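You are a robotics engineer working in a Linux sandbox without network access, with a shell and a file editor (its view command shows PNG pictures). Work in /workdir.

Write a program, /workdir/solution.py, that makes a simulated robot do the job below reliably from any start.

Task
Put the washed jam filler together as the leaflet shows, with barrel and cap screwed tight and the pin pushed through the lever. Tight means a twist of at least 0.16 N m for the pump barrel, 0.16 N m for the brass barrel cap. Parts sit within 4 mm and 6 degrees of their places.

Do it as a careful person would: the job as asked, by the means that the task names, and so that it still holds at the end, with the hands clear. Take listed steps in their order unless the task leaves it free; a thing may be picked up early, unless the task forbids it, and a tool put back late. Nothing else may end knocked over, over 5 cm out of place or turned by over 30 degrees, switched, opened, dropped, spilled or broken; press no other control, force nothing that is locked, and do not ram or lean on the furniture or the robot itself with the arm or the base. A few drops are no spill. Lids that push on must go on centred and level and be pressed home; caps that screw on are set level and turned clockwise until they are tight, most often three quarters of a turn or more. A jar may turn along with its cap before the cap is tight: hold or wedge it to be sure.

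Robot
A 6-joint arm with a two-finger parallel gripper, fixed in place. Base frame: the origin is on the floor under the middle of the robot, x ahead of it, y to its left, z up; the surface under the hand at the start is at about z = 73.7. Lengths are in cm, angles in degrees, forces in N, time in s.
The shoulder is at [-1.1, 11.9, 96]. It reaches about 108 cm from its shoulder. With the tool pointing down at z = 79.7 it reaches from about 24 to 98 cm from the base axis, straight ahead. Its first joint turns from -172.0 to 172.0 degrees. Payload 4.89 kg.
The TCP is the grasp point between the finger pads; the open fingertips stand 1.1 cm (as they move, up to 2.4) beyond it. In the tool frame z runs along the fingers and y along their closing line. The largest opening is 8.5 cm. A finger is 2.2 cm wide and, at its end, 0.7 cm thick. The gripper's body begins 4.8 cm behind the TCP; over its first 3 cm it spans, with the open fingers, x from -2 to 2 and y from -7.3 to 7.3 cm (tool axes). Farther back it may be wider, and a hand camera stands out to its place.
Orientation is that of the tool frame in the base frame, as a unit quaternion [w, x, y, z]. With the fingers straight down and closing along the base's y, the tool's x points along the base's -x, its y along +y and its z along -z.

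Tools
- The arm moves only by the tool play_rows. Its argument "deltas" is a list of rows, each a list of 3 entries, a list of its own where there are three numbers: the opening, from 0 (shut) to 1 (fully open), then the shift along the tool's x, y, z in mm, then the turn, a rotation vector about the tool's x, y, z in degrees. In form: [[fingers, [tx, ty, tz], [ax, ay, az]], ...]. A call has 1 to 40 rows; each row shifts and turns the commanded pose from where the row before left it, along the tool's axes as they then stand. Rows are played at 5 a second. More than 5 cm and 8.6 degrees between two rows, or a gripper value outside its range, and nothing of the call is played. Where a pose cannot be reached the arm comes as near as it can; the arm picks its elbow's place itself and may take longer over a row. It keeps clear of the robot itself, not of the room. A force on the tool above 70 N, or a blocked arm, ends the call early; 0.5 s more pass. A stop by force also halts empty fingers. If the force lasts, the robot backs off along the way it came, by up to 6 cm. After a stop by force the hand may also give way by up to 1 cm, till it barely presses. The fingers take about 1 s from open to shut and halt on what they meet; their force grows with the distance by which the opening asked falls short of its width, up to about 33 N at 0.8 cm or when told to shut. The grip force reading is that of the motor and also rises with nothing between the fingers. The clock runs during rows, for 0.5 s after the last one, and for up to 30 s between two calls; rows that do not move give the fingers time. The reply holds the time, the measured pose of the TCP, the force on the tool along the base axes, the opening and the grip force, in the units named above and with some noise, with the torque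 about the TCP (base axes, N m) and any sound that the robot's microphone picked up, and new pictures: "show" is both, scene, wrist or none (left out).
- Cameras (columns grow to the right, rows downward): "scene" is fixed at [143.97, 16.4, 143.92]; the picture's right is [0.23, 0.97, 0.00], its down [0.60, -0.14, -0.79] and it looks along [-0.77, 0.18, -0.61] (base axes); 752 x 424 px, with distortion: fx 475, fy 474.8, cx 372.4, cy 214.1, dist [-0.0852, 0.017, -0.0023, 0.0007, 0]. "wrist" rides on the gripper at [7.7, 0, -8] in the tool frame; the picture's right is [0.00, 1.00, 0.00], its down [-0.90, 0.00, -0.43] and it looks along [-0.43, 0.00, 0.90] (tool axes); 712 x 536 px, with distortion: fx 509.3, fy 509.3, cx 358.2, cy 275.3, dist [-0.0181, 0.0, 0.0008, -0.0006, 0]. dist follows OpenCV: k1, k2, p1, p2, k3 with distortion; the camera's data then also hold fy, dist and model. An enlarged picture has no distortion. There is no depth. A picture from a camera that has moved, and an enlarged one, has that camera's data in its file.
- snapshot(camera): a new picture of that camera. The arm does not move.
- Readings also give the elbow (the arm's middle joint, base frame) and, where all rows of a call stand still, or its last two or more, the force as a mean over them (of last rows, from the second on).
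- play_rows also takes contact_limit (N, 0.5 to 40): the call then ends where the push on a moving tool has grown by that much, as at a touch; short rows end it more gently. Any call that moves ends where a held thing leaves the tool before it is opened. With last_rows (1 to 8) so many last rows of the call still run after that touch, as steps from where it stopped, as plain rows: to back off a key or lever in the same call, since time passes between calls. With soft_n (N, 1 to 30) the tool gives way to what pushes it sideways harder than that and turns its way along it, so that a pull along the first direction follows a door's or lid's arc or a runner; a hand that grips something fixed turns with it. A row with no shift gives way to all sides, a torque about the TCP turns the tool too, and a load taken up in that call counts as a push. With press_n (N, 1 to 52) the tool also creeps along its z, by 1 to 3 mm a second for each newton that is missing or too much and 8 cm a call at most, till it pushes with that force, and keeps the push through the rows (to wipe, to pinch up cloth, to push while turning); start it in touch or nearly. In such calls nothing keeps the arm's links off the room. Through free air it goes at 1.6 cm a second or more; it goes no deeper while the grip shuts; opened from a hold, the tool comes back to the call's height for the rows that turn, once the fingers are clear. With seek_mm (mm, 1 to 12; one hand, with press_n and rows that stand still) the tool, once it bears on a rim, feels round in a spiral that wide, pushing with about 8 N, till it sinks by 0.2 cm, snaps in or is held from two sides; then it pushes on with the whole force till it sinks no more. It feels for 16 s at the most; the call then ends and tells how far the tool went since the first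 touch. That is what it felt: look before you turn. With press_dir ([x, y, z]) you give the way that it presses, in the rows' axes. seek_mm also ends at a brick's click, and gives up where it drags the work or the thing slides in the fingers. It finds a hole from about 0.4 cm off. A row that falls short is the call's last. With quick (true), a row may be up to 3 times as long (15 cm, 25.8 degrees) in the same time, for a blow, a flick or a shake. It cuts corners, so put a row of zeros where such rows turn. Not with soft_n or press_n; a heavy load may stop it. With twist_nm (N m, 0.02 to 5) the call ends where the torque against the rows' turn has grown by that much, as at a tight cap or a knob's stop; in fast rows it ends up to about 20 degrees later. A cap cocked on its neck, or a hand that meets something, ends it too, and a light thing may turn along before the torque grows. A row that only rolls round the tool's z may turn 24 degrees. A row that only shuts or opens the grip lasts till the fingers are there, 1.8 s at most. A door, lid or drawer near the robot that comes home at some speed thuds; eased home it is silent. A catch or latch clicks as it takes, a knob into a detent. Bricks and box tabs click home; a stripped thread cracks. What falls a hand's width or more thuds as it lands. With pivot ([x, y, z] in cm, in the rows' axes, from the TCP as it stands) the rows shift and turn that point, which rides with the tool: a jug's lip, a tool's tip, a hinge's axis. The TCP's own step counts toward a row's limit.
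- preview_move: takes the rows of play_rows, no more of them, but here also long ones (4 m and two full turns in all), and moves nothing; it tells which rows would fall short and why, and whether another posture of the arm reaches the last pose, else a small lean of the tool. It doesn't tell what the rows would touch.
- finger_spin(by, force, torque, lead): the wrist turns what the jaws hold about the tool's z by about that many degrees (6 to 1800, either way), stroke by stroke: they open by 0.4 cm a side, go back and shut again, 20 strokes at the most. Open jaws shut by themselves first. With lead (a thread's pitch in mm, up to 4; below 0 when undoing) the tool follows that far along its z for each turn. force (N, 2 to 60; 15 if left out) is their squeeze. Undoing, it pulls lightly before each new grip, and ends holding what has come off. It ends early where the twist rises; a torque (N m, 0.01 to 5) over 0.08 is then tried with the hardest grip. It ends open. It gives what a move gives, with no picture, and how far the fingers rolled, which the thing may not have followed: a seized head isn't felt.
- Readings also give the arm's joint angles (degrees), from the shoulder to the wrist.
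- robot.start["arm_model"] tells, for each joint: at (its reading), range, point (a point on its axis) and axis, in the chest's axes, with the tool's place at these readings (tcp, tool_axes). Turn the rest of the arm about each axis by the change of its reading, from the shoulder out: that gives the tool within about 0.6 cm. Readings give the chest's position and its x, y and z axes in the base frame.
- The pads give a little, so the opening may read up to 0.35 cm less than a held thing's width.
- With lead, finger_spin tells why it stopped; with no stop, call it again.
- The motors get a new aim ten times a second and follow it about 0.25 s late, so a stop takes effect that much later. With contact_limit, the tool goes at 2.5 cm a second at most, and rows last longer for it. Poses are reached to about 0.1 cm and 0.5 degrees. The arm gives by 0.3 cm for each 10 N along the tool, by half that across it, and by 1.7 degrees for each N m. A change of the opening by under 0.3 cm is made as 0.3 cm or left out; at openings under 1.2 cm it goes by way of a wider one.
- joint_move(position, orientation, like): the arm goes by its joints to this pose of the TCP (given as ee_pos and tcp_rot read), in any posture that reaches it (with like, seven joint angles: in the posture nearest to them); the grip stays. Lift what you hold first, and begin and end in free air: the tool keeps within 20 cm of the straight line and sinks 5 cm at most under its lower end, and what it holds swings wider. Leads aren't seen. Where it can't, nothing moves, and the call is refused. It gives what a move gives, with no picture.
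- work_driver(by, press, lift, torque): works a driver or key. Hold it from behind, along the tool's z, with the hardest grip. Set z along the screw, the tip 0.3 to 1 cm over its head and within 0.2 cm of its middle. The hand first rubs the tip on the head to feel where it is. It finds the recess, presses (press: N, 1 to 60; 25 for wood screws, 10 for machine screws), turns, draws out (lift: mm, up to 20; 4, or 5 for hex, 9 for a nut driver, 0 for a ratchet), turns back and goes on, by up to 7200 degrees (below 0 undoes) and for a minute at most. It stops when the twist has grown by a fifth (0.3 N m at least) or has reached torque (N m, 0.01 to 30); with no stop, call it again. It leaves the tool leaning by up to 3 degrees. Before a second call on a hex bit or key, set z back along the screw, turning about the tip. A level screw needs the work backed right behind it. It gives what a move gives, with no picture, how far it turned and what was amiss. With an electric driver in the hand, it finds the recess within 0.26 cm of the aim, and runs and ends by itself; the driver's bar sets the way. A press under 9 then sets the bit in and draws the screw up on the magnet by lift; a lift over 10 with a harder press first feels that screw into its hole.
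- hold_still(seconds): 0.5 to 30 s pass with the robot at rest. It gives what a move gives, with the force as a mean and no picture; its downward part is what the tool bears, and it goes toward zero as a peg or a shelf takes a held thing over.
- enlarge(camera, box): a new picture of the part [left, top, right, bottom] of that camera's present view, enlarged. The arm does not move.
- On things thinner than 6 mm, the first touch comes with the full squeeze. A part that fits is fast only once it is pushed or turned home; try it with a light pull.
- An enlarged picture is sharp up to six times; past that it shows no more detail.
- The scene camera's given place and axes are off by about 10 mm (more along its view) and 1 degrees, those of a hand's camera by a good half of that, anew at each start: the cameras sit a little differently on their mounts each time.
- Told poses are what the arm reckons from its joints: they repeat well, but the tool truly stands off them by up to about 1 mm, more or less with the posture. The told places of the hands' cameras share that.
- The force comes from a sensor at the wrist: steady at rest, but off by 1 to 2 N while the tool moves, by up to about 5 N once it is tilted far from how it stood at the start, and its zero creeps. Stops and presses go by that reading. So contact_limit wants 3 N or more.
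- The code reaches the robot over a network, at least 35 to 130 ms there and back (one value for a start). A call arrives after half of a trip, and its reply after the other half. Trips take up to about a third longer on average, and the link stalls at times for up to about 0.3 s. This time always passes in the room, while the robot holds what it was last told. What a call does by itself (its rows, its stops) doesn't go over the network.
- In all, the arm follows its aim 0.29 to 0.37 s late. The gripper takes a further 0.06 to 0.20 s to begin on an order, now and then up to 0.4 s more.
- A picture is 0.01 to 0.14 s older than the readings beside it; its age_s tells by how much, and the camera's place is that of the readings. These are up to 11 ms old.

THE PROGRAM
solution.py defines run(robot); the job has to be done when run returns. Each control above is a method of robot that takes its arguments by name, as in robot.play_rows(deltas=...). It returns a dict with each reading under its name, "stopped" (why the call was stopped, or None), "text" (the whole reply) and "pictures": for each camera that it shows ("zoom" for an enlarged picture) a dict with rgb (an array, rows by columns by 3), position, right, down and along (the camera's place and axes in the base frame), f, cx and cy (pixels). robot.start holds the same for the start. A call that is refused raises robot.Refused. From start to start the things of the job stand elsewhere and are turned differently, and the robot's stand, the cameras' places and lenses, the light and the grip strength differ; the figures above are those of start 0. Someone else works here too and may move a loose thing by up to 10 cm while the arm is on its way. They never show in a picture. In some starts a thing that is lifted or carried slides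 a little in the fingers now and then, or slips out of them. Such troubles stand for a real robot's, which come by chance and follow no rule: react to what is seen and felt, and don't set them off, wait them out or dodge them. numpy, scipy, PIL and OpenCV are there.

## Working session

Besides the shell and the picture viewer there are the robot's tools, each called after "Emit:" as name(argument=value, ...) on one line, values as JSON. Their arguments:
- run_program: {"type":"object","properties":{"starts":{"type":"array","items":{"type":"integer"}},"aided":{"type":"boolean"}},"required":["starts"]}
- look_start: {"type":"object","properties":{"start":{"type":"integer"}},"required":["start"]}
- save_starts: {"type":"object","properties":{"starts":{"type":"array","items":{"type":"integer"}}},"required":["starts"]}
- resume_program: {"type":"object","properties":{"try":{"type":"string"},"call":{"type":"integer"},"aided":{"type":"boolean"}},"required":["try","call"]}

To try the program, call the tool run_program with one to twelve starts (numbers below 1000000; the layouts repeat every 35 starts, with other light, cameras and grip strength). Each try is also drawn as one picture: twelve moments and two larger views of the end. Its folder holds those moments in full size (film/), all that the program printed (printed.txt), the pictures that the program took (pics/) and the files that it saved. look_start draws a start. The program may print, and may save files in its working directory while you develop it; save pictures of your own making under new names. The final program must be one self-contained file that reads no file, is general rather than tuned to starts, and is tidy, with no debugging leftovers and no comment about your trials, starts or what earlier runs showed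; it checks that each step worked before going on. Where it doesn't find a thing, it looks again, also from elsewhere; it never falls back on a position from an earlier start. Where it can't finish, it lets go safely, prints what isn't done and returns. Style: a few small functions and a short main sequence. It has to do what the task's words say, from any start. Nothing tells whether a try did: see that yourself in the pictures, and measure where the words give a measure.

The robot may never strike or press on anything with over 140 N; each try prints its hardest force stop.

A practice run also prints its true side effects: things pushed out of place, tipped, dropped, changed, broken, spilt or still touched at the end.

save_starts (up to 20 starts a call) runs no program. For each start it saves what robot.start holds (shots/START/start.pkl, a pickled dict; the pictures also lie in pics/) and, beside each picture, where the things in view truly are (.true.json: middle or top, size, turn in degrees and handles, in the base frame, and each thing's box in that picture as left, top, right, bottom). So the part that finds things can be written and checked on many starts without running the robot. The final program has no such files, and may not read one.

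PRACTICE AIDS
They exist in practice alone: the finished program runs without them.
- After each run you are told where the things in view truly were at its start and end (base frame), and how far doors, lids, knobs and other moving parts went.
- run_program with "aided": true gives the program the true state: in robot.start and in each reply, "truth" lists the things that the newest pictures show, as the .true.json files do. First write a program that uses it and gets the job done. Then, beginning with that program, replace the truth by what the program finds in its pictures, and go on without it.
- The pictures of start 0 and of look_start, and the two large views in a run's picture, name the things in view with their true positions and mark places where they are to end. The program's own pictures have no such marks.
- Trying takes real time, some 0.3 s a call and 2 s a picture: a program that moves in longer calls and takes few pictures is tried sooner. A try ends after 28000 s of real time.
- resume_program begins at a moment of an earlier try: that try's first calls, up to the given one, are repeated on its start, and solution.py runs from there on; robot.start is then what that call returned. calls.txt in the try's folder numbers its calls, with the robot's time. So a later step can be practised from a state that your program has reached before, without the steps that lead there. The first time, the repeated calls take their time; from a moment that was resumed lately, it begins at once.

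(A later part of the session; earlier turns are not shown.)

```bash
cd /workdir && cat src/c_vision.py
```

```text
# ---------------------------------------------------------------- pictures

COLOURS = ["steel", "white", "black", "red", "blue", "yellow", "green", "wood", "ground"]
FAINT, RECOGNISED, SURE = 0.14, 0.33, 0.52  # degrees of likeness


class Body:
    """A shape at a pose, in the room or in the tool's frame, and how sure that pose is."""

    def __init__(self, shape, T, doubt=(1, 1, 1, 5, 5, 5), on_tool=False):
        self.shape, self.on_tool, self.likeness = shape, on_tool, 1.0
        self.expect(T, doubt)

    def expect(self, T, doubt):
        self.T, self.prior, self.doubt = T, T, np.r_[doubt[:3], np.radians(doubt[3:])]

    @property
    def middle(self):
        return apply(self.T, self.shape.middle)


def ramp(values, zero, one):
    return np.clip((values - zero) / (one - zero), 0, 1)


class View:
    """A picture. Its camera is a Body: the true place of the lens against the told one."""

    def __init__(self, picture, camera, tool, gap):
        axes = Rotation.from_matrix(np.c_[picture["right"], picture["down"], picture["along"]])
        self.told, self.camera, self.tool = pose(axes.as_matrix(), picture["position"]), camera, tool
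        self.f, self.centre, self.rgb = picture["f"], np.array([picture["cx"], picture["cy"]]), picture["rgb"]
        self.size, self.sifted = np.array(self.rgb.shape[1::-1]), False
        self.hand = [Body(fingers(round(gap, 1)), np.eye(4), on_tool=True)]
        if "dist" in picture:
            lens = np.array([[self.f, 0, picture["cx"]], [0, self.f, picture["cy"]], [0, 0, 1]])
            self.rgb = cv2.undistort(self.rgb, lens, np.array(picture["dist"]))

    def to_lens(self, body=None):
        room = inv(self.told @ self.camera.T)
        return room if body is None else room @ self.tool @ body.T if body.on_tool else room @ body.T

    def pixels(self, points):
        return points[..., :2] / np.maximum(points[..., 2:], 0.5) * self.f + self.centre

    def shows(self, point, border=0):
        pixel = self.pixels(apply(self.to_lens(), point))
        return np.all((pixel > border) & (pixel < self.size - border), axis=-1)

    def slopes(self):
        lab = cv2.GaussianBlur(cv2.cvtColor(self.rgb.astype(np.float32) / 255, cv2.COLOR_RGB2Lab), (0, 0), 1.0)
        return cv2.Sobel(lab, -1, 1, 0, scale=1 / 8), cv2.Sobel(lab, -1, 0, 1, scale=1 / 8)

    def colours(self):
        """How much each pixel looks like each of COLOURS (0 to 255), judged against the wood."""
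        rgb = cv2.GaussianBlur(self.rgb.astype(np.float32), (0, 0), 0.8)
        warm, gold = np.moveaxis(-np.diff(np.log(rgb + 8), axis=2), 2, 0)
        wood = (warm > 0.1) & (warm < 0.6) & (gold > 0.3) & (gold < 0.9) & (rgb[..., 0] > 90)
        enough = wood.mean() > 0.05
        tint = (warm + gold) / (np.median((warm + gold)[wood]) if enough else 0.8)
        light = rgb.max(2) / (np.median(rgb[wood, 0]) if enough else 190)
        blue = ramp(gold, -0.08, -0.3) * ramp(warm, 0, -0.2)
        green = ramp(warm, -0.08, -0.25) * ramp(gold, 0, 0.15)
        red = ramp(warm - gold, 0.25, 0.55)
        yellow = ramp(gold - 0.6 * warm, 0.38, 0.58) * (1 - green)
        black = ramp(light, 0.55, 0.3) * (1 - green) * (1 - blue) * ramp(tint, 1.2, 0.8)
        steel = ramp(tint, 0.85, 0.5) * (1 - green) * (1 - blue) * ramp(light, 0.15, 0.35)
        white = ramp(tint, 0.75, 0.45) * (1 - green) * (1 - blue) * ramp(light, 0.5, 0.85)
        wood = ramp(tint, 0.5, 0.8) * (1 - yellow) * (1 - red) * (1 - black) * (1 - green)
        return (np.dstack([steel, white, black, red, blue, yellow, green, wood, green + wood]) * 255).astype(np.uint8)

    def lines(self):
        """How strong an edge each pixel has in each of eight directions (0 to 255)."""
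        gx, gy = self.slopes
        doubled = np.sum(gy * gy - gx * gx, 2) - 2j * np.sum(gx * gy, 2)
        size = np.sqrt(np.abs(doubled))
        strength = size ** 2 / (size ** 2 + 4) * 255
        return np.dstack([ramp((doubled * np.exp(-0.25j * np.pi * k)).real / (size ** 2 + 1e-6), 0.5, 0.9) * strength
                          for k in range(8)]).astype(np.uint8)

    def sift(self, old, point):
        """Blanks out what an older view of this point from the same place shows, too."""
        corners = point + 10 * np.array([X, Y, -X, -Y])
        match = cv2.getPerspectiveTransform(*(np.float32(view.pixels(apply(view.to_lens(), corners))) for view in (old, self)))
        before = cv2.warpPerspective(old.rgb, match, self.size, borderMode=cv2.BORDER_REPLICATE)
        ratio = cv2.GaussianBlur(np.log((self.rgb + 40.0) / (before + 40.0)), (0, 0), 1.5)
        change = cv2.GaussianBlur(np.abs(ratio - np.median(ratio, axis=(0, 1))).max(2), (0, 0), 2)
        changed = cv2.dilate(np.uint8(change > 0.06), np.ones((5, 5)))[..., None]
        self.slopes, self.sifted = [slope * changed for slope in self.slopes], True
        self.colours = np.dstack([np.maximum(self.colours[..., :-1], 80) * changed, 255 * (1 - changed)])
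        return self

    def covered(self, bodies):
        """A mask of the pixels that these bodies take up."""
        mask = np.zeros(self.size[::-1], np.uint8)
        for body in bodies:
            for solid in body.shape.solids:
                outline = self.pixels(apply(self.to_lens(body), solid.skin(1.0)[0]))
                cv2.fillConvexPoly(mask, cv2.convexHull(outline.astype(np.int32)), 1)
        return mask

    def uncovered(self, bodies):
        """A mask of the pixels that show neither the fingers nor one of these bodies."""
        return cv2.erode(1 - self.covered(self.hand + bodies), np.ones((7, 7)), borderValue=0)


# ---------------------------------------------------------------- fitting shapes to edges

class Sighting:
    """A body's visible edge points in a view, each with the picture's edges across from it."""

    def __init__(self, body, view, reach, others=()):
        self.body, self.view = body, view
        lens = view.to_lens(body)
        points, tangents = body.shape.edges(inv(lens)[:3, 3], body.shape.spacing)
        seen = apply(lens, points)
        keep = np.all((view.pixels(seen) > 4) & (view.pixels(seen) < view.size - 5), axis=1) & (seen[:, 2] > 2)
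        for other in [*view.hand, *others]:
            if other.shape is not body.shape:
                back = inv(view.to_lens(other))
                keep[keep] = ~other.shape.hides(apply(back, seen[keep]), back[:3, 3])
        self.points, pixels = points[keep], view.pixels(seen[keep])
        self.normals = unit(view.pixels(apply(lens, (points + 0.01 * tangents)[keep])) - pixels)[:, ::-1] * [1, -1]
        self.scale = view.f / np.median(seen[keep, 2]) if keep.any() else 1
        self.owner, self.place, self.strength = np.zeros((3, 0), int)
        if keep.any():
            self._scan(pixels, int(reach * self.scale + 4))

    def _scan(self, pixels, width):
        grid = (pixels[:, None] + self.normals[:, None] * np.arange(-width, width + 1)[:, None]).astype(np.float32)
        gx, gy = (cv2.remap(slope, grid, None, cv2.INTER_LINEAR) for slope in self.view.slopes)
        across = np.linalg.norm(gx * self.normals[:, :1, None] + gy * self.normals[:, 1:, None], axis=2)
        before, peak, after = across[:, :-2], across[:, 1:-1], across[:, 2:]
        at = np.nonzero((peak > before) & (peak >= after) & (peak > 0.3))
        fraction = 0.5 * (before - after)[at] / (before - 2 * peak + after)[at]
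        squareness = peak[at] ** 2 / np.sum(gx ** 2 + gy ** 2, 2)[:, 1:-1][at]
        self.owner = at[0]
        self.place = np.sum(pixels * self.normals, 1)[at[0]] + at[1] + 1 - width + fraction
        self.strength = peak[at] / (peak[at] + 2) * squareness ** 6

    def match(self, tolerance):
        """The points in the lens's frame, their miss in pixels, and how well an edge backs each."""
        seen = apply(self.view.to_lens(self.body), self.points)
        miss = self.place - np.sum(self.view.pixels(seen) * self.normals, 1)[self.owner]
        weight = self.strength * np.exp(-0.5 * (miss / np.hypot(tolerance * self.scale, 0.8)) ** 2)
        total = np.bincount(self.owner, weight, len(seen))
        return seen, np.bincount(self.owner, weight * miss, len(seen)) / (total + 1e-9), total / (total + 0.25)


def adjust(sightings, free, tolerance):
    """One least-squares step of the free bodies and cameras toward the edges."""
    rows, misses = [], []
    for k, body in enumerate(free):
        rows.append(np.zeros((6, len(free), 6)))
        rows[-1][:, k] = np.kron(np.eye(2), body.T[:3, :3]) / body.doubt[:, None]
        misses.append(np.r_[(body.prior - body.T)[:3, 3], rotvec(body.prior @ inv(body.T))] / body.doubt)
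    for s in sightings:
        seen, miss, backing = s.match(tolerance)
        weight = np.sqrt(backing / max(1, len(seen) / 150)) / np.hypot(0.03 * s.scale, 1)
        pull = np.c_[s.normals, -np.sum(s.normals * seen[:, :2], 1) / seen[:, 2]] * (weight * s.view.f / seen[:, 2])[:, None]
        rows.append(np.zeros((len(seen), len(free), 6)))
        misses.append(miss * weight)
        if s.body in free:
            own = pull @ s.view.to_lens(s.body)[:3, :3]
            rows[-1][:, free.index(s.body)] = np.c_[own, np.cross(s.points, own)]
        if s.view.camera in free:
            rows[-1][:, free.index(s.view.camera)] = -np.c_[pull, np.cross(seen, pull)]
    J = np.vstack(rows).reshape(-1, 6 * len(free))
    for body, step in zip(free, np.linalg.solve(J.T @ J, J.T @ np.concatenate(misses)).reshape(-1, 6)):
        body.T = body.T @ pose(cv2.Rodrigues(step[3:])[0], step[:3])


def sight(bodies, views, reach, others):
    return [Sighting(body, view, reach, others) for body in bodies for view in views
            if body.on_tool or view.shows(apply(body.T, body.shape.points(2.0))).any()]


def support(sightings, blanks=8):
    """The share of the edge points that the pictures bear out. The blanks count against too few points."""
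    backing = np.concatenate([np.zeros(blanks)] + [s.match(0.03)[2] for s in sightings])
    return float(np.mean(ramp(backing, 0.2, 0.55)))


def fit(bodies, views, reaches=(0.5, 0.2, 0.08), others=(), free=None):
    """Moves the bodies onto their edges, looking ever less far. Returns the support."""
    for reach in reaches:
        sightings = sight(bodies, views, reach, others)
        for share in (0.5, 0.5, 0.35, 0.25, 0.18, 0.18):
            adjust(sightings, bodies if free is None else free, reach * share)
    return support(sightings)


def colour_match(body, views, others=()):
    """How far the body's visible surface has its colours in the pictures. Steel may mirror the table."""
    spacing, found = round(body.shape.radius / 7, 2), [np.full(1, 0.4)]
    for view, solid in itertools.product(views, [s for s in body.shape.solids if s.drawn]):
        lens, (points, normals) = view.to_lens(body), solid.skin(spacing, 0.5)
        to_eye, up = unit(inv(lens)[:3, 3] - points), view.to_lens()[:3, 2] @ lens[:3, :3]
        facing = np.sum(to_eye * normals, 1)
        mirrors_table = (2 * facing * (normals @ up) < to_eye @ up) & (solid.colour == "steel")
        seen = apply(lens, points)
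        keep = (facing > 0.4) & np.all((view.pixels(seen) > 0) & (view.pixels(seen) < view.size - 1), axis=1)
        for other in {body, *view.hand, *others} if keep.any() else ():
            back = inv(view.to_lens(other))
            keep[keep] = ~other.shape.hides(apply(back, seen[keep]), back[:3, 3])
        u, v = np.round(view.pixels(seen[keep])).astype(int).T
        colours = view.colours[v, u] / 255
        found.append(np.maximum(colours[:, COLOURS.index(solid.colour)], 0.4 * colours[:, -1] * mirrors_table[keep]))
    return float(np.mean(np.concatenate(found)))


def likeness(body, views, others=()):
    """From 0 to 1, how much the pictures look as if the body were there."""
    edges = support(sight([body], views, 0.1, others), body.shape.edge_count * min(len(views), 2) // 4)
    return 1.25 * edges * min(1, 0.25 + 1.5 * colour_match(body, views, others))


# ---------------------------------------------------------------- searching for a shape

class Template:
    """A resting shape seen from above: coloured spots, spots of ground round it, and edges."""

    def __init__(self, shape, rest):
        eye, spots = apply(inv(rest), [0.1, 0.2, 300]), []
        for solid in (s for s in shape.solids if s.drawn):
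            points, normals = solid.skin(round(min(shape.radius / 14, 0.6), 2), 0.1)
            points = (points - 0.15 * normals)[(normals @ rest[2, :3] > -0.1) & ~shape.hides(points + 0.05 * normals, eye)]
            spots.append(np.c_[apply(rest, points), np.full(len(points), COLOURS.index(solid.colour))])
        outline = cv2.convexHull(apply(rest, shape.points(0.5))[:, :2].astype(np.float32))[:, 0]
        ways = np.array([heading(a)[:2] for a in range(15, 360, 30)])
        reach = np.max(outline @ ways.T, axis=0) + 0.5 + shape.radius / 8
        halo = ways * np.min(reach / np.maximum(ways @ ways.T, 1e-3), axis=1)[:, None]
        around = COLOURS.index("wood" if shape.solids[0].colour == "green" else "ground")
        self.spots, self.halo = self.thin(np.vstack(spots), 26), np.c_[halo, np.zeros(12), np.full(12, around)]
        points, tangents = shape.edges(eye, round(shape.radius / 20, 2))
        edges = np.c_[apply(rest, points), apply(rest, points + 0.1 * tangents)]
        self.edges = self.thin(edges[np.abs(tangents @ rest[2, :3]) < 0.95], 70)

    @staticmethod
    def thin(rows, count):
        """So many rows whose points lie far from each other."""
        chosen, gaps = [], np.full(len(rows), np.inf)
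        for _ in range(count):
            chosen.append(rows[np.argmax(gaps)])
            gaps = np.minimum(gaps, np.linalg.norm(rows[:, :3] - chosen[-1][:3], axis=1))
        return np.array(chosen)

    def likely(self, places, views, masks):
        """Those places round which the pictures show the most of the shape's colours."""
        colours, found, seen = np.unique(self.spots[:, 3]).astype(int), 0, 0.2
        middles = places + np.mean(self.spots[:, 2]) * Z
        for view, mask in zip(views, masks):
            u, v = np.clip(view.pixels(apply(view.to_lens(), middles)), 0, view.size - 1).astype(int).T
            found += cv2.blur(view.colours[..., colours].max(2) * mask, (15, 15))[v, u] * mask[v, u].astype(float)
            seen += mask[v, u]
        return places[np.argsort(-found / seen)[:3000]]

    def score(self, guesses, views, masks, tolerance=None):
        """Scores rows of (x, y, z, yaw) by colour, by the ground round them and, given a tolerance, by edges."""
        sums, counts = np.zeros((2, 3, len(guesses)))
        for view, mask in zip(views, masks):
            inside = np.flatnonzero(view.shows(guesses[:, :3], -60))
            probes = [(view.colours, *self._project(spots[:, :3], guesses[inside], view), spots[:, 3])
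                      for spots in (self.spots, self.halo)]
            if tolerance and len(inside):
                start, end = (self._project(p, guesses[inside], view) for p in np.hsplit(self.edges, 2))
                width = int(tolerance * view.f / np.linalg.norm(guesses[inside[0], :3] - view.told[:3, 3])) | 1
                probes.append((cv2.dilate(view.lines, np.ones((width, width))), *start,
                               np.round(np.arctan2(*(end - start)[::-1]) * 8 / np.pi) % 8))
            for k, (picture, *index) in enumerate(probes):
                u, v, layer = (values.astype(int) for values in index)
                sums[k, inside] += np.mean(picture[v, u, layer] * mask[v, u], 1)
                counts[k, inside] += np.mean(mask[v, u], 1)
        return [0.7, 0.3, 1] @ (sums / 255 / (counts + 0.15))

    @staticmethod
    def _project(points, guesses, view):
        lens, (x, y, z) = view.to_lens(), points.T
        terms = np.c_[np.cos(guesses[:, 3]), np.sin(guesses[:, 3]), np.ones(len(guesses))].astype(np.float32)
        places = apply(lens, guesses[:, :3]).astype(np.float32)
        u, v, depth = (terms @ np.array([a * x + b * y, b * x - a * y, c * z], np.float32) + places[:, k:k + 1]
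                       for k, (a, b, c) in enumerate(lens[:3, :3]))
        scale = np.float32(view.f) / np.maximum(depth, 1)
        return np.array([np.clip(w * scale + float(c + 0.5), 0, int(n - 1)) for w, c, n in zip((u, v), view.centre, view.size)])


def best_spread(guesses, scores, cell, each, count):
    """The best guesses, at most so many in each square cell."""
    order = np.argsort(-scores)[:60 * count]
    key = np.floor(guesses[order, :2] / cell) @ [1, 1000]
    grouped = np.argsort(key, kind="stable")
    rank = np.arange(len(key)) - np.searchsorted(key[grouped], key[grouped])
    return guesses[order[np.sort(grouped[rank < each])[:count]]]


def search(shape, rest, views, masks, ground, lifts=(0,), round_=False, count=4):
    """Likely poses of a resting shape, from coarse to fine. ground(step) gives the places to try."""
    template, step = Template(shape, rest), max(0.5, shape.radius / 8)
    yaw_step = 0 if round_ else 2 * np.pi / np.clip(round(6 * shape.radius / step), 16, 36)
    places = template.likely(ground(step) + np.median(lifts) * Z, views, masks)
    yaws = np.arange(0, 6.28, yaw_step or 7)
    guesses = np.c_[np.repeat(places, len(yaws), 0), np.tile(yaws, len(places))]
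    scores = np.concatenate([template.score(chunk, views, masks) for chunk in np.array_split(guesses, 1 + len(guesses) // 8000)])
    guesses = best_spread(guesses, scores, 6 * step, 3 if round_ else 20, 400)
    cell = np.array([step, step, np.ptp(lifts), yaw_step])
    while cell[0] > 0.2:
        cell /= 2
        guesses = (guesses[:, None] + list(itertools.product(*[{-size / 2, size / 2} for size in cell]))).reshape(-1, 4)
        guesses = best_spread(guesses, template.score(guesses, views, masks, cell[0]), 3, 40, 300)
    found = []
    while len(guesses) and len(found) < count:
        found += [shift(guesses[0, :3]) @ turn(Z, np.degrees(guesses[0, 3]) + flip) @ rest
                  for flip in ([0] if round_ else [0, 180])]
        gaps = guesses - guesses[0]
        guesses = guesses[(np.hypot(gaps[:, 0], gaps[:, 1]) > 1.2) | (np.cos(2 * gaps[:, 3]) < 0.3)]
    return found


def resting(shape, T):
    """This attitude of the shape, set down on z = 0 with its middle over the origin."""
    return shift(-apply(T, shape.middle)[:2], -apply(T, shape.points(0.3))[:, 2].min()) @ T


def plan_of(views, masks, height):
    """Maps of a level plane, a cm to the pixel: how far any picture shows bare ground there, and where one looks."""
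    x, y = np.meshgrid(*[np.arange(-160.0, 161)] * 2)
    bare, seen = 0, 0
    for view, mask in zip(views, masks):
        pixels = view.pixels(apply(view.to_lens(), np.dstack([x, y, 0 * x + height]))).astype(np.float32)
        mask = cv2.remap(mask, pixels, None, cv2.INTER_NEAREST)
        bare = np.maximum(bare, mask * cv2.remap(view.colours[..., -1] / 255, pixels, None, cv2.INTER_LINEAR))
        seen = np.maximum(seen, mask)
    return bare ** 2, seen


def best_rectangle(plan, size, height, border=0):
    """The pose of a rectangle that has the most of the map inside, and the least in a border round it."""
    found = []
    for yaw in range(180):
        turned = cv2.warpAffine(plan, cv2.getRotationMatrix2D((160, 160), yaw, 1), plan.shape)
        inner, outer = (cv2.boxFilter(turned, -1, tuple(np.add(size, 2 * more)), normalize=False) for more in (0, border))
        _, score, _, place = cv2.minMaxLoc(3 * inner - 2 * outer)
        found.append((score, yaw, place))
    _, yaw, place = max(found)
    return turn(Z, yaw) @ shift(place[0] - 160.5, place[1] - 160.5, height)


def find_table(views, height):
    bare, seen = plan_of(views, [view.uncovered([]) for view in views], height)
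    return best_rectangle(bare - 0.15 * seen, 2 * TABLE_HALF, height)
```

```bash
cd /workdir && cat src/d_arm.py src/e_parts.py
```

```text
# ---------------------------------------------------------------- the arm

SHOULDER = np.array([6.0, 0, 96])
UPPER_ARM, FOREARM, WRIST_SIDE, WRIST, HAND = 42.5, 39.2, 13.4, 10.0, 24.22
JOINT_RANGES = np.array([[-165, 165], [-90, 108], [14, 160], [-60, 268], [20, 160], [-171, 171]])
RISE = np.array([0, -1, 0, -1, 0, 0])  # raises the arm and keeps the tool's attitude
CIRCLE = np.array([heading(a)[:2] for a in range(0, 360, 20)])
OPEN = 8.5
GIVE = 0.04  # cm for each newton of a press


def joints_for(T):
    """The joint angles that put the tool at this pose with the elbow up, or None."""
    z = T[:3, 2]
    centre = T[:3, 3] - HAND * z - SHOULDER
    if np.hypot(*centre[:2]) < 20:
        return None
    q1 = np.arctan2(centre[1], centre[0]) - np.arcsin(WRIST_SIDE / np.hypot(*centre[:2]))
    plane = np.array([[np.cos(q1), np.sin(q1), 0], [-np.sin(q1), np.cos(q1), 0], Z])
    (x, y, z), centre = T[:3, :3].T @ plane.T, plane @ centre
    link = unit([-z[2], 0, z[0]])
    out, _, up = centre - WRIST * link
    cosine = (out ** 2 + up ** 2 - UPPER_ARM ** 2 - FOREARM ** 2) / (2 * UPPER_ARM * FOREARM)
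    q3 = np.arccos(np.clip(cosine, -1, 1))
    q2 = np.arctan2(out, up) - np.arctan2(FOREARM * np.sin(q3), UPPER_ARM + FOREARM * cosine)
    q = np.degrees([q1, q2, q3, q2 + q3 + np.arctan2(link[2], link[0]), np.arccos(np.clip(z[1], -1, 1)),
                    np.arctan2(y @ link, -x @ link)])
    return q if np.all((q > JOINT_RANGES[:, 0]) & (q < JOINT_RANGES[:, 1])) else None


def arm_at(joints):
    """The tool's pose, and balls (x, y, z, radius) that enclose the arm's links and its elbow's drum."""
    q1, q2, q3, q4, q5, q6 = np.radians(joints)
    out, side, pitch = heading(joints[0]), heading(joints[0] + 90), q2 + q3 - q4
    link, down = out * np.cos(pitch) - Z * np.sin(pitch), -out * np.sin(pitch) - Z * np.cos(pitch)
    z, across = side * np.cos(q5) + down * np.sin(q5), side * np.sin(q5) - down * np.cos(q5)
    elbow = SHOULDER + UPPER_ARM * (out * np.sin(q2) + Z * np.cos(q2))
    wrist = elbow + FOREARM * (out * np.sin(q2 + q3) + Z * np.cos(q2 + q3))
    centre = wrist + WRIST_SIDE * side + WRIST * link
    links = [(SHOULDER + 13.8 * side, elbow + 13.8 * side, 5.6, 16), (elbow + 0.7 * side, wrist + 0.7 * side, 4.8, 15),
             (wrist - 3.5 * side, wrist + WRIST_SIDE * side, 5.2, 7), (centre - 13.5 * link, centre, 5.1, 6),
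             (centre - 3.5 * z, centre + 5 * z, 4.8, 4)]
    rim = elbow + 7.5 * CIRCLE @ [out, Z]
    balls = np.vstack([balls_on(np.linspace(a, b, count), radius) for a, b, radius, count in links]
                      + [balls_on(rim + offset * side, 2.6) for offset in range(-4, 21, 3)])
    axes = [across * np.sin(q6) - link * np.cos(q6), across * np.cos(q6) + link * np.sin(q6), z]
    return pose(np.transpose(axes), centre + HAND * z), balls


def balls_on(points, radius):
    return np.c_[points, np.full(len(points), radius)]


@functools.lru_cache(128)
def hand_balls(gap):
    return np.vstack([balls_on(PALM.points(1.5), 0.7)] + [
        balls_on(solid.skin(0.4)[0], 0) if solid.drawn else balls_on(solid.skin(0.8)[0], 0.1)
        for solid in fingers(gap).solids])


def within_ranges(joints):
    return np.clip(joints, *(JOINT_RANGES + [-3, 3]).T)


def ladder(joints):
    """This posture and ever higher ones: straight up as far as the arm reaches, then by the shoulder."""
    T, rungs = arm_at(joints)[0], [joints]
    for height in (3, 7, 12, 18, 25, 33, 42):
        higher = joints_for(shift(height * Z) @ T)
        rungs.append(within_ranges(rungs[-1] + 5 * RISE) if higher is None else higher)
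    return rungs


def joint_way(a, b, step):
    """Joint angles from a (left out) to b, so that no point of the hand goes farther than step at a time."""
    poses = [arm_at(q)[0] for q in np.linspace(a, b, 7)]
    length, degrees = 6 * np.max([apart(*pair) for pair in zip(poses, poses[1:])], axis=0)
    return list(np.linspace(a, b, int(max(length, degrees * 0.53) / step) + 2)[1:])


class Arm:
    """The robot's controls, and its latest readings."""

    def __init__(self, robot):
        self.robot, self.opening, self.preload = robot, robot.start["finger_gap"], np.zeros(3)
        self.read(robot.start)

    def read(self, reply):
        w, x, y, z = reply["tcp_rot"]
        self.T = pose(Rotation.from_quat([x, y, z, w]).as_matrix(), reply["ee_pos"])
        self.joints = np.delete(reply["joint angles"], 2)
        self.gap, self.force, self.torque = reply["finger_gap"], np.array(reply["force"]), np.array(reply["torque"])
        return reply

    @property
    def aim(self):
        """The commanded pose: after a press it lies deeper than the tool."""
        return shift(self.preload) @ self.T

    def follow(self, poses, **options):
        """Plays the poses as rows. Returns why the arm stopped early, or None."""
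        for first in range(0, len(poses), 40):
            chunk = poses[first:first + 40]
            steps = [inv(a) @ b for a, b in zip([self.aim] + chunk, chunk)]
            rows = [[float(np.clip(self.opening / OPEN, 0, 1)), (10 * step[:3, 3]).tolist(),
                     np.degrees(rotvec(step)).tolist()] for step in steps]
            stopped = self.read(self.robot.play_rows(deltas=rows, **options))["stopped"]
            self.preload = np.zeros(3)
            if stopped:
                return stopped
        return None

    def line(self, goal, step=2.0, **options):
        return self.follow(between(self.T, goal, step, 6) + [goal], **options)

    def feel(self, goal, step=0.5, limit=5):
        """Goes slowly and straight to the goal. Returns whether a touch ended the move."""
        return bool(self.line(goal, step, contact_limit=limit))

    def press(self, way, force, **options):
        self.follow([self.aim] * 8, press_n=force, press_dir=(way @ self.T[:3, :3]).tolist(), **options)
        self.preload = GIVE * force * way

    def grip(self, opening):
        if abs(opening - self.opening) > 0.1:
            self.opening, preload = opening, self.preload
            self.follow([self.aim] * 3)
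            self.preload = preload

    def rest(self):
        self.read(self.robot.hold_still(seconds=1))

    def picture(self, camera, box=None):
        height, width = self.robot.start["pictures"][camera]["rgb"].shape[:2]
        return self.robot.enlarge(camera=camera, box=box or [0, 0, width, height])["pictures"]["zoom"]


# ---------------------------------------------------------------- how things lie, are held and go in

UPRIGHT, LYING, FLAT, UPSIDE_DOWN = np.eye(4), turn(Y, 90), turn(X, 90), turn(Y, 180)
ROUND, TWO_FOLD = range(0, 360, 10), (0, 180)
ON_RACK = (-0.2, 1.6)
ASKEW = (0.5, 0.5, 0.8, 10, 10, 5)  # the doubt about a fallen thing's pose
Grip = collections.namedtuple("Grip", "T width cost")


def pinches(points, width, bites, pitches, roll=0, cost=0.0):
    """Grips in a part's frame. Pitch 0 comes from its top end; the fingertips pass the point by the bite."""
    return [Grip(turn(Z, roll) @ shift(point) @ turn(Y, 180 + pitch) @ shift(0, 0, bite - fingertip(width)),
                 width, cost + 2 * (bites[0] - bite)) for point in points for bite in bites for pitch in pitches]


def side_pinches(heights, width, depths, roll=0, cost=0.0):
    """Grips across a thin part that lies low. The pads' leading corners pass its axis by the depth."""
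    grips = []
    for (rank, height), depth, lean, flip in itertools.product(enumerate(heights), depths, both_ways(0, 14, 28, 42, 54), TWO_FOLD):
        slope, side = np.tan(np.radians(abs(lean) + 0.01)), np.sign(lean + 0.01)
        touch = min(depth * (slope + 1 / slope), 2.2 * np.hypot(1, slope))
        corner = shift(depth, 0, height + side * (touch / 2 - depth * slope))
        grips.append(Grip(turn(Z, roll) @ corner @ turn(Y, 90 + lean) @ shift(1.1 * side, 0, -fingertip(width)) @ turn(Z, flip),
                          width, cost + 0.4 * rank + 3 * (depths[0] - depth)))
    return grips


def both_ways(*pitches):
    return sorted({sign * pitch for pitch in pitches for sign in (-1, 1)}, key=abs)


class Thing:
    """Something on the table: the attitudes it is usually found in, and how high over the table."""

    def __init__(self, name, shape, usual=(UPRIGHT,), lifts=(0,), symmetry=(0,), unusual=()):
        self.name, self.shape, self.lifts, self.symmetry = name, shape, lifts, symmetry
        self.usual = [resting(shape, T) for T in usual]
        self.rests = self.usual + [resting(shape, T) for T in unusual]
        self.rolls = (0, 90) if symmetry is TWO_FOLD else (0,)
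        self.slants = [resting(shape, turn(Y, pitch) @ turn(Z, roll)) for pitch in range(0, 181, 18) for roll in self.rolls]
        lean = 6 if lifts is ON_RACK else 0.15
        self.doubt = (0.5, 0.5, 0.03 + max(lifts) / 2, lean, lean, 5)

    def is_round(self, rest):
        """Whether it looks the same from all sides in this attitude."""
        return self.symmetry is ROUND and abs(rest[2, 2]) > 0.98

    def lookalikes(self, T):
        """This pose, and those that it is easily taken for from afar."""
        return [T @ turn(X, flip, self.shape.middle) @ turn(Z, roll) for flip in TWO_FOLD for roll in self.rolls]

    def equivalents(self, T):
        """All poses that are the same as this one, given the thing's symmetry."""
        if self.symmetry is ROUND and abs(T[2, 2]) < 0.98:
            T = frame(T[:3, 3], T[:3, 2], np.cross(Z, T[:3, 2]))
        return [T @ turn(Z, roll) for roll in self.symmetry]

    def nearest(self, T, other):
        """Of all poses that are the same as T, the one that is turned most like the other."""
        if self.symmetry is ROUND:
            return frame(T[:3, 3], T[:3, 2], other[:3, 1])
        return min(self.equivalents(T), key=lambda same: apart(same, other)[1])

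    def miss(self, A, B, view=None):
        """How far apart two poses are as far as the job cares. A single view can't judge depth."""
        a, b = (apply(T, self.shape.points(1.0)) for T in (A, self.nearest(B, A)))
        misses = b - a if view is None else np.cross(b - a, unit(a - view.told[:3, 3]))[view.shows(a)]
        return np.mean(np.linalg.norm(misses, axis=1)) if len(misses) else np.inf

    def levelled(self, T):
        """This pose, put right if it is all but one in which the thing rests on a level top."""
        if self is spring and T[2, 2] < 0:
            T = self.lookalikes(T)[1]
        for rest in () if self.lifts is ON_RACK else self.rests:
            axis = unit(T[:3, 2] * [1, 1, 0]) * np.hypot(*rest[:2, 2]) + rest[2, 2] * Z
            if angle(T[:3, 2], axis) < 4 and self.symmetry is ROUND and abs(rest[0, 2] * rest[2, 2]) < 0.01:
                return swing(T[:3, 2], axis, apply(T, self.shape.middle)) @ T
        return T


class Part(Thing):
    """A part of the filler: its seat on the base, the way out of that seat, and its grips.

    The spare grips serve only to set it down in a handier pose. It is pressed home with the push, and its
    thread takes it down the last stretch of that length.
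    """

    def __init__(self, name, shape, seat, out, grips, spare_grips=(), symmetry=ROUND, push=0, thread=0, **more):
        super().__init__(name, shape, symmetry=symmetry, **more)
        self.push, self.thread = push, thread
        self.seat, self.out, self.grips, self.seating = seat, np.array(out, float), [*grips, *spare_grips], len(grips)


FROM_TOP = both_ways(0, 12, 24, 36)

base = Thing("base", BASE, lifts=(-1.5, 1.5))
rack = Thing("drying rack", RACK)
stand = Thing("hopper stand", STAND, symmetry=ROUND)
table = Thing("table", TABLE)
leaflet = Part("leaflet", LEAFLET, None, Z,
               [grip._replace(T=BOARD @ shift(x, 30.1, -0.2) @ turn(X, -90) @ grip.T) for x in both_ways(0, 9, 19)
                for roll in TWO_FOLD for grip in pinches([-1.2 * Z], 0.35, [0.8], both_ways(0, 20, 40, 60), roll)],
               symmetry=(0,))

pan = Part("drip pan", PAN, TRAY, 0.4 * Z,
           pinches([1.2 * Z], 5.56, [0.6, 0.35], FROM_TOP, roll=90),
           pinches([1.2 * Z], 7.18, [0.6], FROM_TOP, cost=1.5) + pinches([0.6 * Z], 7.18, [0.6], [180], cost=1.5)
           + pinches([(x, 0, 0.9) for x in (-1.5, 1.5)], 5.56, [0], both_ways(45, 90, 135, 150, 180), roll=90, cost=1),
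           symmetry=TWO_FOLD, unusual=[UPSIDE_DOWN, FLAT])
nozzle = Part("nozzle", NOZZLE, PORT @ shift(0, 0, -2.2), -2.2 * Y,
              side_pinches([3.6], 2.28, [0.8, 0.5]) + side_pinches([5.7, 7.2], 0.86, [0.8, 0.5, 0.25], cost=0.6),
              side_pinches([0.7], 1.18, [0.5], cost=2) + side_pinches([8.6], 0.86, [0.25], cost=2),
              push=7, usual=[LYING], lifts=ON_RACK)
valve = Part("valve", VALVE, shift(0, 0, 5.9), 1.2 * Z,
             pinches([2.5 * Z], 1.2, [0.6, 0.3], FROM_TOP) + side_pinches([2.75, 3.1], 1.2, [0.4, 0.2], cost=1),
             side_pinches([1.35], 2.42, [0.5], cost=2), unusual=[turn(Y, 110), turn(Y, 70)])
spring = Part("spring", SPRING, shift(0, 0, 7.08), 2 * Z,
              pinches([2.2 * Z], 3.7, [0.9], FROM_TOP) + pinches([2 * Z], 3.7, [0.7], both_ways(40, 50), cost=0.5),
              pinches([1.8 * Z], 3.7, [0.7], both_ways(70, 90, 110, 135, 180)), unusual=[LYING])
barrel = Part("barrel", BARREL, shift(0, 0, 5.9), 4.8 * Z, pinches([5 * Z], 4.9, [0.9], [0]),
              pinches([4 * Z], 4.9, [1.3], both_ways(25, 35, 45, 55, 70, 90, 110, 135)),
              thread=0.66, usual=[LYING], unusual=[UPRIGHT, UPSIDE_DOWN])
piston = Part("piston", PISTON, shift(0, 0, 10.75), 2.3 * Z,
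              pinches([4.4 * Z], 1.2, [1], FROM_TOP) + side_pinches([4.2], 1.2, [0.6, 0.3], cost=1),
              pinches([0.8 * Z], 3.9, [0.6], both_ways(90, 135, 160), cost=1),
              unusual=[LYING, turn(Y, 108)])
cap = Part("cap", CAP, shift(0, 0, 11.8), 4.6 * Z, pinches([0.9 * Z], 5.56, [0.6], [0]),
           pinches([0.9 * Z], 5.56, [0.3, 0], both_ways(0, 12, 24, 36, 45, 90), cost=0.6)
           + pinches([0.8 * Z], 5.56, [0.3, 0], both_ways(135, 145, 180), cost=0.6),
           thread=0.75, unusual=[UPSIDE_DOWN, LYING])
lever = Part("lever", LEVER, shift(FORK[:3, 3]) @ LYING, 2.2 * Z,
             side_pinches([6.2, 7.8, 4.6, 9.2, 2.8], 0.96, [0.55, 0.3]),
             side_pinches([6.2, 9.2, 3.2], 1.18, [0.45, 0.2], roll=90),
             symmetry=TWO_FOLD, usual=[LYING, FLAT], lifts=ON_RACK)
pin = Part("pin", PIN, FORK @ shift(0, 0, -1.87), -3.05 * Y, side_pinches([4.45], 1.6, [0.55, 0.3, 0.15]),
           [grip._replace(T=shift(0, 0, 2.69) @ FLAT @ grip.T)
            for roll in TWO_FOLD for grip in pinches([0.6 * X, -0.6 * X], 5.38, [0.3, 0.1], [0], roll, cost=1)]
           + side_pinches([1.5], 0.56, [0.25], cost=3),
           push=8, usual=[LYING], lifts=ON_RACK)
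hopper = Part("hopper", HOPPER, SOCKET @ shift(0, 0, 5.98), 1.4 * Z,
              pinches([(0, 5, 10.8), (0, -5, 10.8)], 0.42, [1.2], both_ways(0, 15, 30)),
              pinches([2.3 * Z], 4.8, [0.6], both_ways(100, 120, 140, 160), cost=2),
              push=5, usual=[UPRIGHT, turn(Y, 63)], lifts=(0, 0.5), unusual=[LYING, UPSIDE_DOWN])
lid = Part("lid", LID, SOCKET @ shift(0, 0, 17.36), 0.7 * Z, pinches([2.2 * Z], 2.1, [0.9, 0.6], FROM_TOP), push=15)

ORDER = [pan, nozzle, valve, spring, barrel, piston, cap, lever, pin, hopper, lid]
THINGS = [rack, hopper, stand, lid, cap, pan, valve, lever, pin, piston, barrel, nozzle, spring]
```

```bash
cd /workdir && cat src/f_bench.py
```

```text
# ---------------------------------------------------------------- what stands where

class Bench:
    """Keeps track of the things on the table, and takes the arm about between them."""

    def __init__(self, arm):
        self.arm, self.bodies, self.unseen, self.fallen, self.held = arm, {}, [], set(), None
        self.base_views, self.setbacks, self.random = [], 0, np.random.default_rng(0)
        self.camera = Body(None, np.eye(4), (0.6, 0.6, 0.6, 0.4, 0.4, 0.4))
        self.mount = inv(arm.T) @ View(arm.robot.start["pictures"]["wrist"], self.camera, arm.T, arm.gap).told

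    def whim(self):
        """A chance cost that grows with each setback, so that a choice that failed is not made again and again."""
        return self.random.uniform(0, 0.5 * max(0, self.setbacks - 1))

    def others(self, *things):
        return [body for thing, body in self.bodies.items() if thing not in (table, *things)]

    def obstacles(self, *things):
        return [self.bodies[table], Body(PEDESTAL, np.eye(4)), *self.others(*things), *self.unseen]

    def distance(self, points, thing):
        """How far each point is from the nearest other thing on the table."""
        return np.min([body.shape.distance(apply(inv(body.T), points)) for body in self.others(thing)], axis=0)

    def seat(self, part):
        """Where a part comes to rest on the base before it is screwed down."""
        return self.bodies[base].T @ shift(part.thread * Z) @ part.seat

    def join(self, part):
        """Counts a mounted part to the base from now on, and notes how the base now looks."""
        home = self.bodies[base]
        home.shape = Shape(*home.shape.solids, *[Solid(s.profile, s.colour, s.half, part.seat @ s.at, drawn=False)
                                                 for s in part.shape.solids])
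        self.bodies.pop(part, None)
        self.base_views = self.views_of(home.middle, 3, 40)

    # Moving

    def gaps(self, joints, opening, bodies, load=None):
        """How far the arm, the hand (unless the opening is None) and its load stay from each solid that is near."""
        T, links = arm_at(joints)
        hand = links[:0] if opening is None else hand_balls(round(opening, 1))
        if load is not None:
            hand = np.vstack([hand, balls_on(apply(load.T, load.shape.points(0.7)), 0)])
        balls, gaps = np.vstack([np.c_[apply(T, hand[:, :3]), hand[:, 3]], links]), [3.0]
        for body in bodies:
            near = balls[np.linalg.norm(balls[:, :3] - body.middle, axis=1) - balls[:, 3] < body.shape.radius + 3]
            points = apply(inv(body.T), near[:, :3])
            for solid in body.shape.solids if len(near) else ():
                close = np.linalg.norm(points - solid.middle, axis=1) - near[:, 3] < solid.radius + 3
                if close.any():
                    gaps.append(np.min(solid.distance(points[close]) - near[close, 3]))
        return np.array(gaps)

    def room(self, joints):
        return self.gaps(joints, self.arm.gap, self.obstacles(), self.held).min()

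    def route(self, goal):
        """Joint angles to pass on the lowest clear way to the goal."""
        start = self.arm.joints
        ends = [(q, self.room(q) - 0.15) for q in (start, goal)]

        @functools.cache
        def clear(a, b, margin):
            way = joint_way(a, b, np.clip(1.5 * margin, 0.7, 2))
            return all(self.room(q) >= min(margin, *(room + 0.15 * np.abs(q - end).max() for end, room in ends))
                       for q in way[2::4] + way[::4] + way[1::2])

        up, down = ladder(start), ladder(goal)
        rungs = sorted(itertools.product(range(len(up)), repeat=2), key=sum)
        ways = [up[:a + 1] + down[b::-1] for a, b in rungs]
        ways += [up[:a + 1] + [within_ranges((up[a] + down[b]) / 2 + 8 * RISE + self.random.normal(0, 12, 6))] + down[b::-1]
                 for a, b in rungs * 2]
        for margin, way in itertools.product((2.5, 1.2, min(0.3, *(room for _, room in ends))), ways):
            if all(clear(tuple(a), tuple(b), margin) for a, b in zip(way, way[1:])):
                return way
        raise Failed("there is no clear way for the arm")

    def drive(self, way):
        poses = [arm_at(q)[0] for a, b in zip(way, way[1:]) for q in joint_way(a, b, 3.0 if self.held else 4.0)]
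        goal = arm_at(way[-1])[0]
        stopped = self.arm.follow(poses + [goal])
        if stopped or apart(self.arm.T, goal)[0] > 1:
            raise Failed(f"the arm did not arrive ({stopped})")

    def travel(self, goal):
        joints = joints_for(goal)
        if joints is None or self.room(joints) < -0.2:
            raise Failed("a pose is out of reach")
        self.drive(self.route(joints))

    def rise(self, height):
        """Goes straight up, as far as the arm can, until the hand is so high over the table."""
        rungs = ladder(self.arm.joints)
        low = sum(arm_at(q)[0][2, 3] < TABLE_HEIGHT + height for q in rungs)
        self.drive(rungs[:low + 1])

    # Looking

    def look(self):
        picture = self.arm.picture("wrist")
        return View(picture, self.camera, self.arm.T, self.arm.gap)

    def viewpoint(self, point, distance, tilt, earlier=(), screens=()):
        """A clear pose near the present one that shows the point from a new side."""
        sides, options = [view.told[:3, 3] - point for view in earlier], []
        for azimuth, lean, farther in itertools.product(range(0, 360, 20), range(8, 60, 8), (1, 1.2, 1.45, 1.8)):
            side = heading(azimuth) * np.sin(np.radians(lean)) + Z * np.cos(np.radians(lean))
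            T = frame(point + side * distance * farther, -side, -heading(azimuth)) @ inv(self.mount)
            joints = joints_for(T)
            if joints is not None:
                cost = abs(lean - tilt) / 16 + 3 * farther + np.abs(joints - self.arm.joints).max() / 90 + self.whim()
                options.append((cost + abs(joints[5]) / 200 + sum(max(0, 45 - angle(side, s)) / 8 for s in sides), joints, T))
        best = (np.inf, None)
        for cost, joints, T in sorted(options, key=lambda option: option[0]):
            eye = (T @ self.mount)[:3, 3]
            if cost < best[0] and any(body.shape.hides(apply(inv(body.T), [point]), apply(inv(body.T), eye))[0] for body in screens):
                cost += 4
            if cost < best[0] and min(self.room(joints), *self.gaps(joints, OPEN, self.obstacles())) > 2:
                best = (cost, T)
        return best[1]

    def look_from(self, T):
        self.travel(T)
        self.arm.grip(OPEN)
        return self.look()

    def views_of(self, point, count, distance, screens=()):
        views = []
        for _ in range(count):
            T = self.viewpoint(point, distance, 32, views, screens)
            if T is None:
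                raise Failed("there is no clear place to look from")
            views.append(self.look_from(T))
        return views

    def sweep(self, tilt):
        """Pictures of the whole table."""
        spots = [(x * side, 14 * side, 0) for side in (1, -1) for x in (-42, -21, 0, 21, 42)]
        spots = apply(self.bodies[table].T, spots)
        views = []
        for spot in np.roll(spots, -np.argmin(np.linalg.norm(spots - self.arm.T[:3, 3], axis=1)), 0):
            T = self.viewpoint(spot, 44, tilt)
            if T is not None:
                views.append(self.look_from(T))
        return views

    def ground(self, step):
        """Places all over the table."""
        x, y = np.meshgrid(*[np.arange(1 - half, half - 1, step) for half in TABLE_HALF])
        return apply(self.bodies[table].T, np.c_[x.ravel(), y.ravel(), np.zeros(x.size)])

    def round_base(self, step):
        """Places on and beside the base, at all heights."""
        return apply(self.bodies[base].T, np.mgrid[-15:11:step, -19:18:step, 0:18:step].reshape(3, -1).T)

    def guesses(self, thing, views):
        """Rough poses in which the views seem to show the thing."""
        if views[0].sifted:
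            masks = [view.uncovered([]) for view in views]
            return [T for slant in thing.slants
                    for T in search(thing.shape, slant, views, masks, self.round_base, (-0.5, 0.5), thing.is_round(slant), 2)]
        masks = [view.uncovered(self.others(thing, rack, stand)) * view.covered([self.bodies[table]]) for view in views]
        if thing is leaflet:
            height = self.bodies[table].T[2, 3]
            bare, seen = plan_of(views, masks, height)
            T = best_rectangle(0.4 * seen - bare, (42, 20), height, border=2)
            return [T @ turn(Z, flip) @ shift(x, 0, 0) for flip in TWO_FOLD for x in (-3, 0, 3)]
        rests, lifts = (thing.rests, ON_RACK) if thing in self.fallen else (thing.usual, thing.lifts)
        return [T for rest in rests for T in search(thing.shape, rest, views, masks, self.ground, lifts, thing.is_round(rest))]

    def refine(self, thing, T, views, doubt=None):
        """The thing fitted to the views from this pose on, with its likeness. A fallen one has to rest on something."""
        others, fallen = self.others(thing), thing in self.fallen
        body = Body(self.bodies[thing].shape if thing in self.bodies else thing.shape, T, doubt or (ASKEW if fallen else thing.doubt))
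        fit([body], views, (0.4 + thing.shape.radius / 20, 0.4, 0.15), others)
        body.likeness = likeness(body, views, others)
        if fallen and len(views) > 1:
            points = apply(body.T, body.shape.points(0.7))
            gap = min(self.distance(points, thing).min(), points[:, 2].min() - self.bodies[table].T[2, 3])
            body.likeness *= 0.6 + 0.4 * ramp(abs(gap), 1, 0.4)
        return body

    def find(self, thing, views, hints=()):
        """Searches the views for the thing. Returns a body for each likely place, the likeliest first."""
        found = [self.refine(thing, T, views) for T in [*hints, *self.guesses(thing, views)]]
        best, hop = max(found, key=lambda body: body.likeness), 0.6 + thing.shape.radius / 40
        found += [self.refine(thing, shift(hop * heading(way)) @ best.T, views) for way in range(0, 360, 72)]
        found.sort(key=lambda body: -body.likeness)
        return [body for k, body in enumerate(found)
                if all(np.linalg.norm(body.middle - better.middle) > 4 for better in found[:k])]

    def note(self, thing, views):
        """Keeps the likeliest place of the thing in these views. Returns its likeness."""
        body = self.find(thing, views)[0]
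        if body.likeness > FAINT:
            self.bodies[thing] = body
        return body.likeness

    def calibrate_on_fingers(self, views):
        """A first estimate of how the camera sits, from the fingers, which all pictures have in common."""
        blend = copy.copy(views[0])
        blend.__dict__.pop("slopes", None)
        blend.rgb = np.mean([view.rgb for view in views], axis=0).astype(np.uint8)
        tries = []
        for x, y in itertools.product((-0.6, 0, 0.6), (-0.7, 0, 0.7)):
            self.camera.T = shift(x, y, 0)
            tries.append((fit(blend.hand, [blend], (0.8, 0.4, 0.15, 0.06), free=[self.camera]), self.camera.T))
        self.camera.T = max(tries, key=lambda entry: entry[0])[1]
        return blend

    def calibrate_on_base(self, views, blend):
        """Fits the camera's seat and the base's pose to each other."""
        body, hand = self.bodies[base], blend.hand[0]
        hand.expect(np.eye(4), (0.06, 0.06, 0.06, 0.15, 0.15, 0.15))
        body.expect(upright(body.T), (1, 1, 1, 0.03, 0.03, 3))
        for reach in (0.5, 0.25, 0.12, 0.08):
            sightings = sight([body], views, reach, self.others()) + sight([hand], [blend], reach, ())
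            for share in (0.5, 0.35, 0.25, 0.18, 0.18):
                adjust(sightings, [body, self.camera, hand], reach * share)
        self.bodies[table].T[2, 3] = body.T[2, 3]

    def survey(self):
        """Finds the table, the base and the leaflet, calibrates the camera, and finds the other things."""
        scene = View(self.arm.robot.start["pictures"]["scene"], Body(None, np.eye(4)), self.arm.T, self.arm.gap)
        self.rise(35)
        top = find_table([scene], TABLE_HEIGHT)
        for tilt in (8, 24, 40):
            self.bodies, self.unseen = {table: Body(TABLE, top)}, [Body(blanket(27.5), top)]
            views = self.sweep(tilt)
            blend = self.calibrate_on_fingers(views)
            top = self.bodies[table].T = find_table(views, TABLE_HEIGHT)
            if self.note(base, views) > RECOGNISED:
                top[2, 3] = self.bodies[base].T[2, 3]
                if self.note(leaflet, views) > RECOGNISED:
                    break
        else:
            raise Failed("the base or the leaflet was not found")
        self.unseen = [Body(blanket(13), top)]
        self.calibrate_on_base(self.views_of(apply(self.bodies[base].T, [-2, 0, 7.5]), 5, 30), blend)
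        unsure = [thing for thing in THINGS if self.note(thing, views) < RECOGNISED]
        self.unseen, self.base_views = [], self.views_of(self.bodies[base].middle, 3, 40)
        for part in ORDER:
            if part in unsure:
                self.inspect(part)

    def sees(self, part, tolerance=0.5, likeness=0.7 * RECOGNISED):
        """Whether a picture from here shows the part where it is thought to be."""
        T, view = self.bodies[part].T, self.look()
        seen = self.refine(part, T, [view], (0.4, 0.4, 0.25, 2, 2, 4))
        return seen.likeness > likeness and part.miss(T, seen.T, view) < tolerance

    def leads(self, part):
        """Where to look for a part: where it was last seen, round there and on the base, then all over the table."""
        last, nearby = self.bodies.get(part), []
        if last:
            yield last
        self.fallen.add(part)
        if last:
            nearby += self.find(part, self.views_of(last.middle, 3, 40))
        if part in ORDER:
            news = [self.look_from(old.tool).sift(old, self.bodies[base].T[:3, 3]) for old in self.base_views]
            nearby += self.find(part, news, [self.seat(part)])
        yield from sorted(nearby, key=lambda body: -body.likeness)[:2]
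        for tilt in (16, 32):
            yield from self.find(part, self.sweep(tilt))[:2]

    def look_closely(self, part, body):
        """The part as close views show it at or near this body's place."""
        for count in (2, 3):
            place, screens = body.middle, self.others(part, rack, stand)
            self.bodies[part] = body
            body = self.find(part, self.views_of(place, count, 19 + part.shape.radius, screens), part.lookalikes(body.T))[0]
            centred = np.linalg.norm(body.middle - place) < 3
            if body.likeness < FAINT or body.likeness > SURE and centred:
                break
        body.likeness *= 1 if centred else 0.5
        return body

    def inspect(self, part):
        """Makes sure of a loose part's pose, and hunts for it if it is gone."""
        found = []
        for lead in (lead for lead in self.leads(part) if lead.likeness > FAINT):
            found.append(self.look_closely(part, lead))
            self.bodies[part] = max(found, key=lambda body: body.likeness)
            if found[-1].likeness > SURE:
                break
        if not found or self.bodies[part].likeness < RECOGNISED:
            raise Failed(f"the {part.name} was not found")
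        self.bodies[part].T = part.levelled(self.bodies[part].T)

    def follow_base(self):
        """Looks whether the base still stands where it did, and takes its new place if not."""
        home = self.bodies[base]
        self.base_views = self.views_of(home.middle, 3, 40)
        seen = self.find(base, self.base_views, [home.T])[0]
        if seen.likeness > RECOGNISED:
            home.T = shift((home.T - seen.T)[2, 3] * Z) @ upright(seen.T)
```

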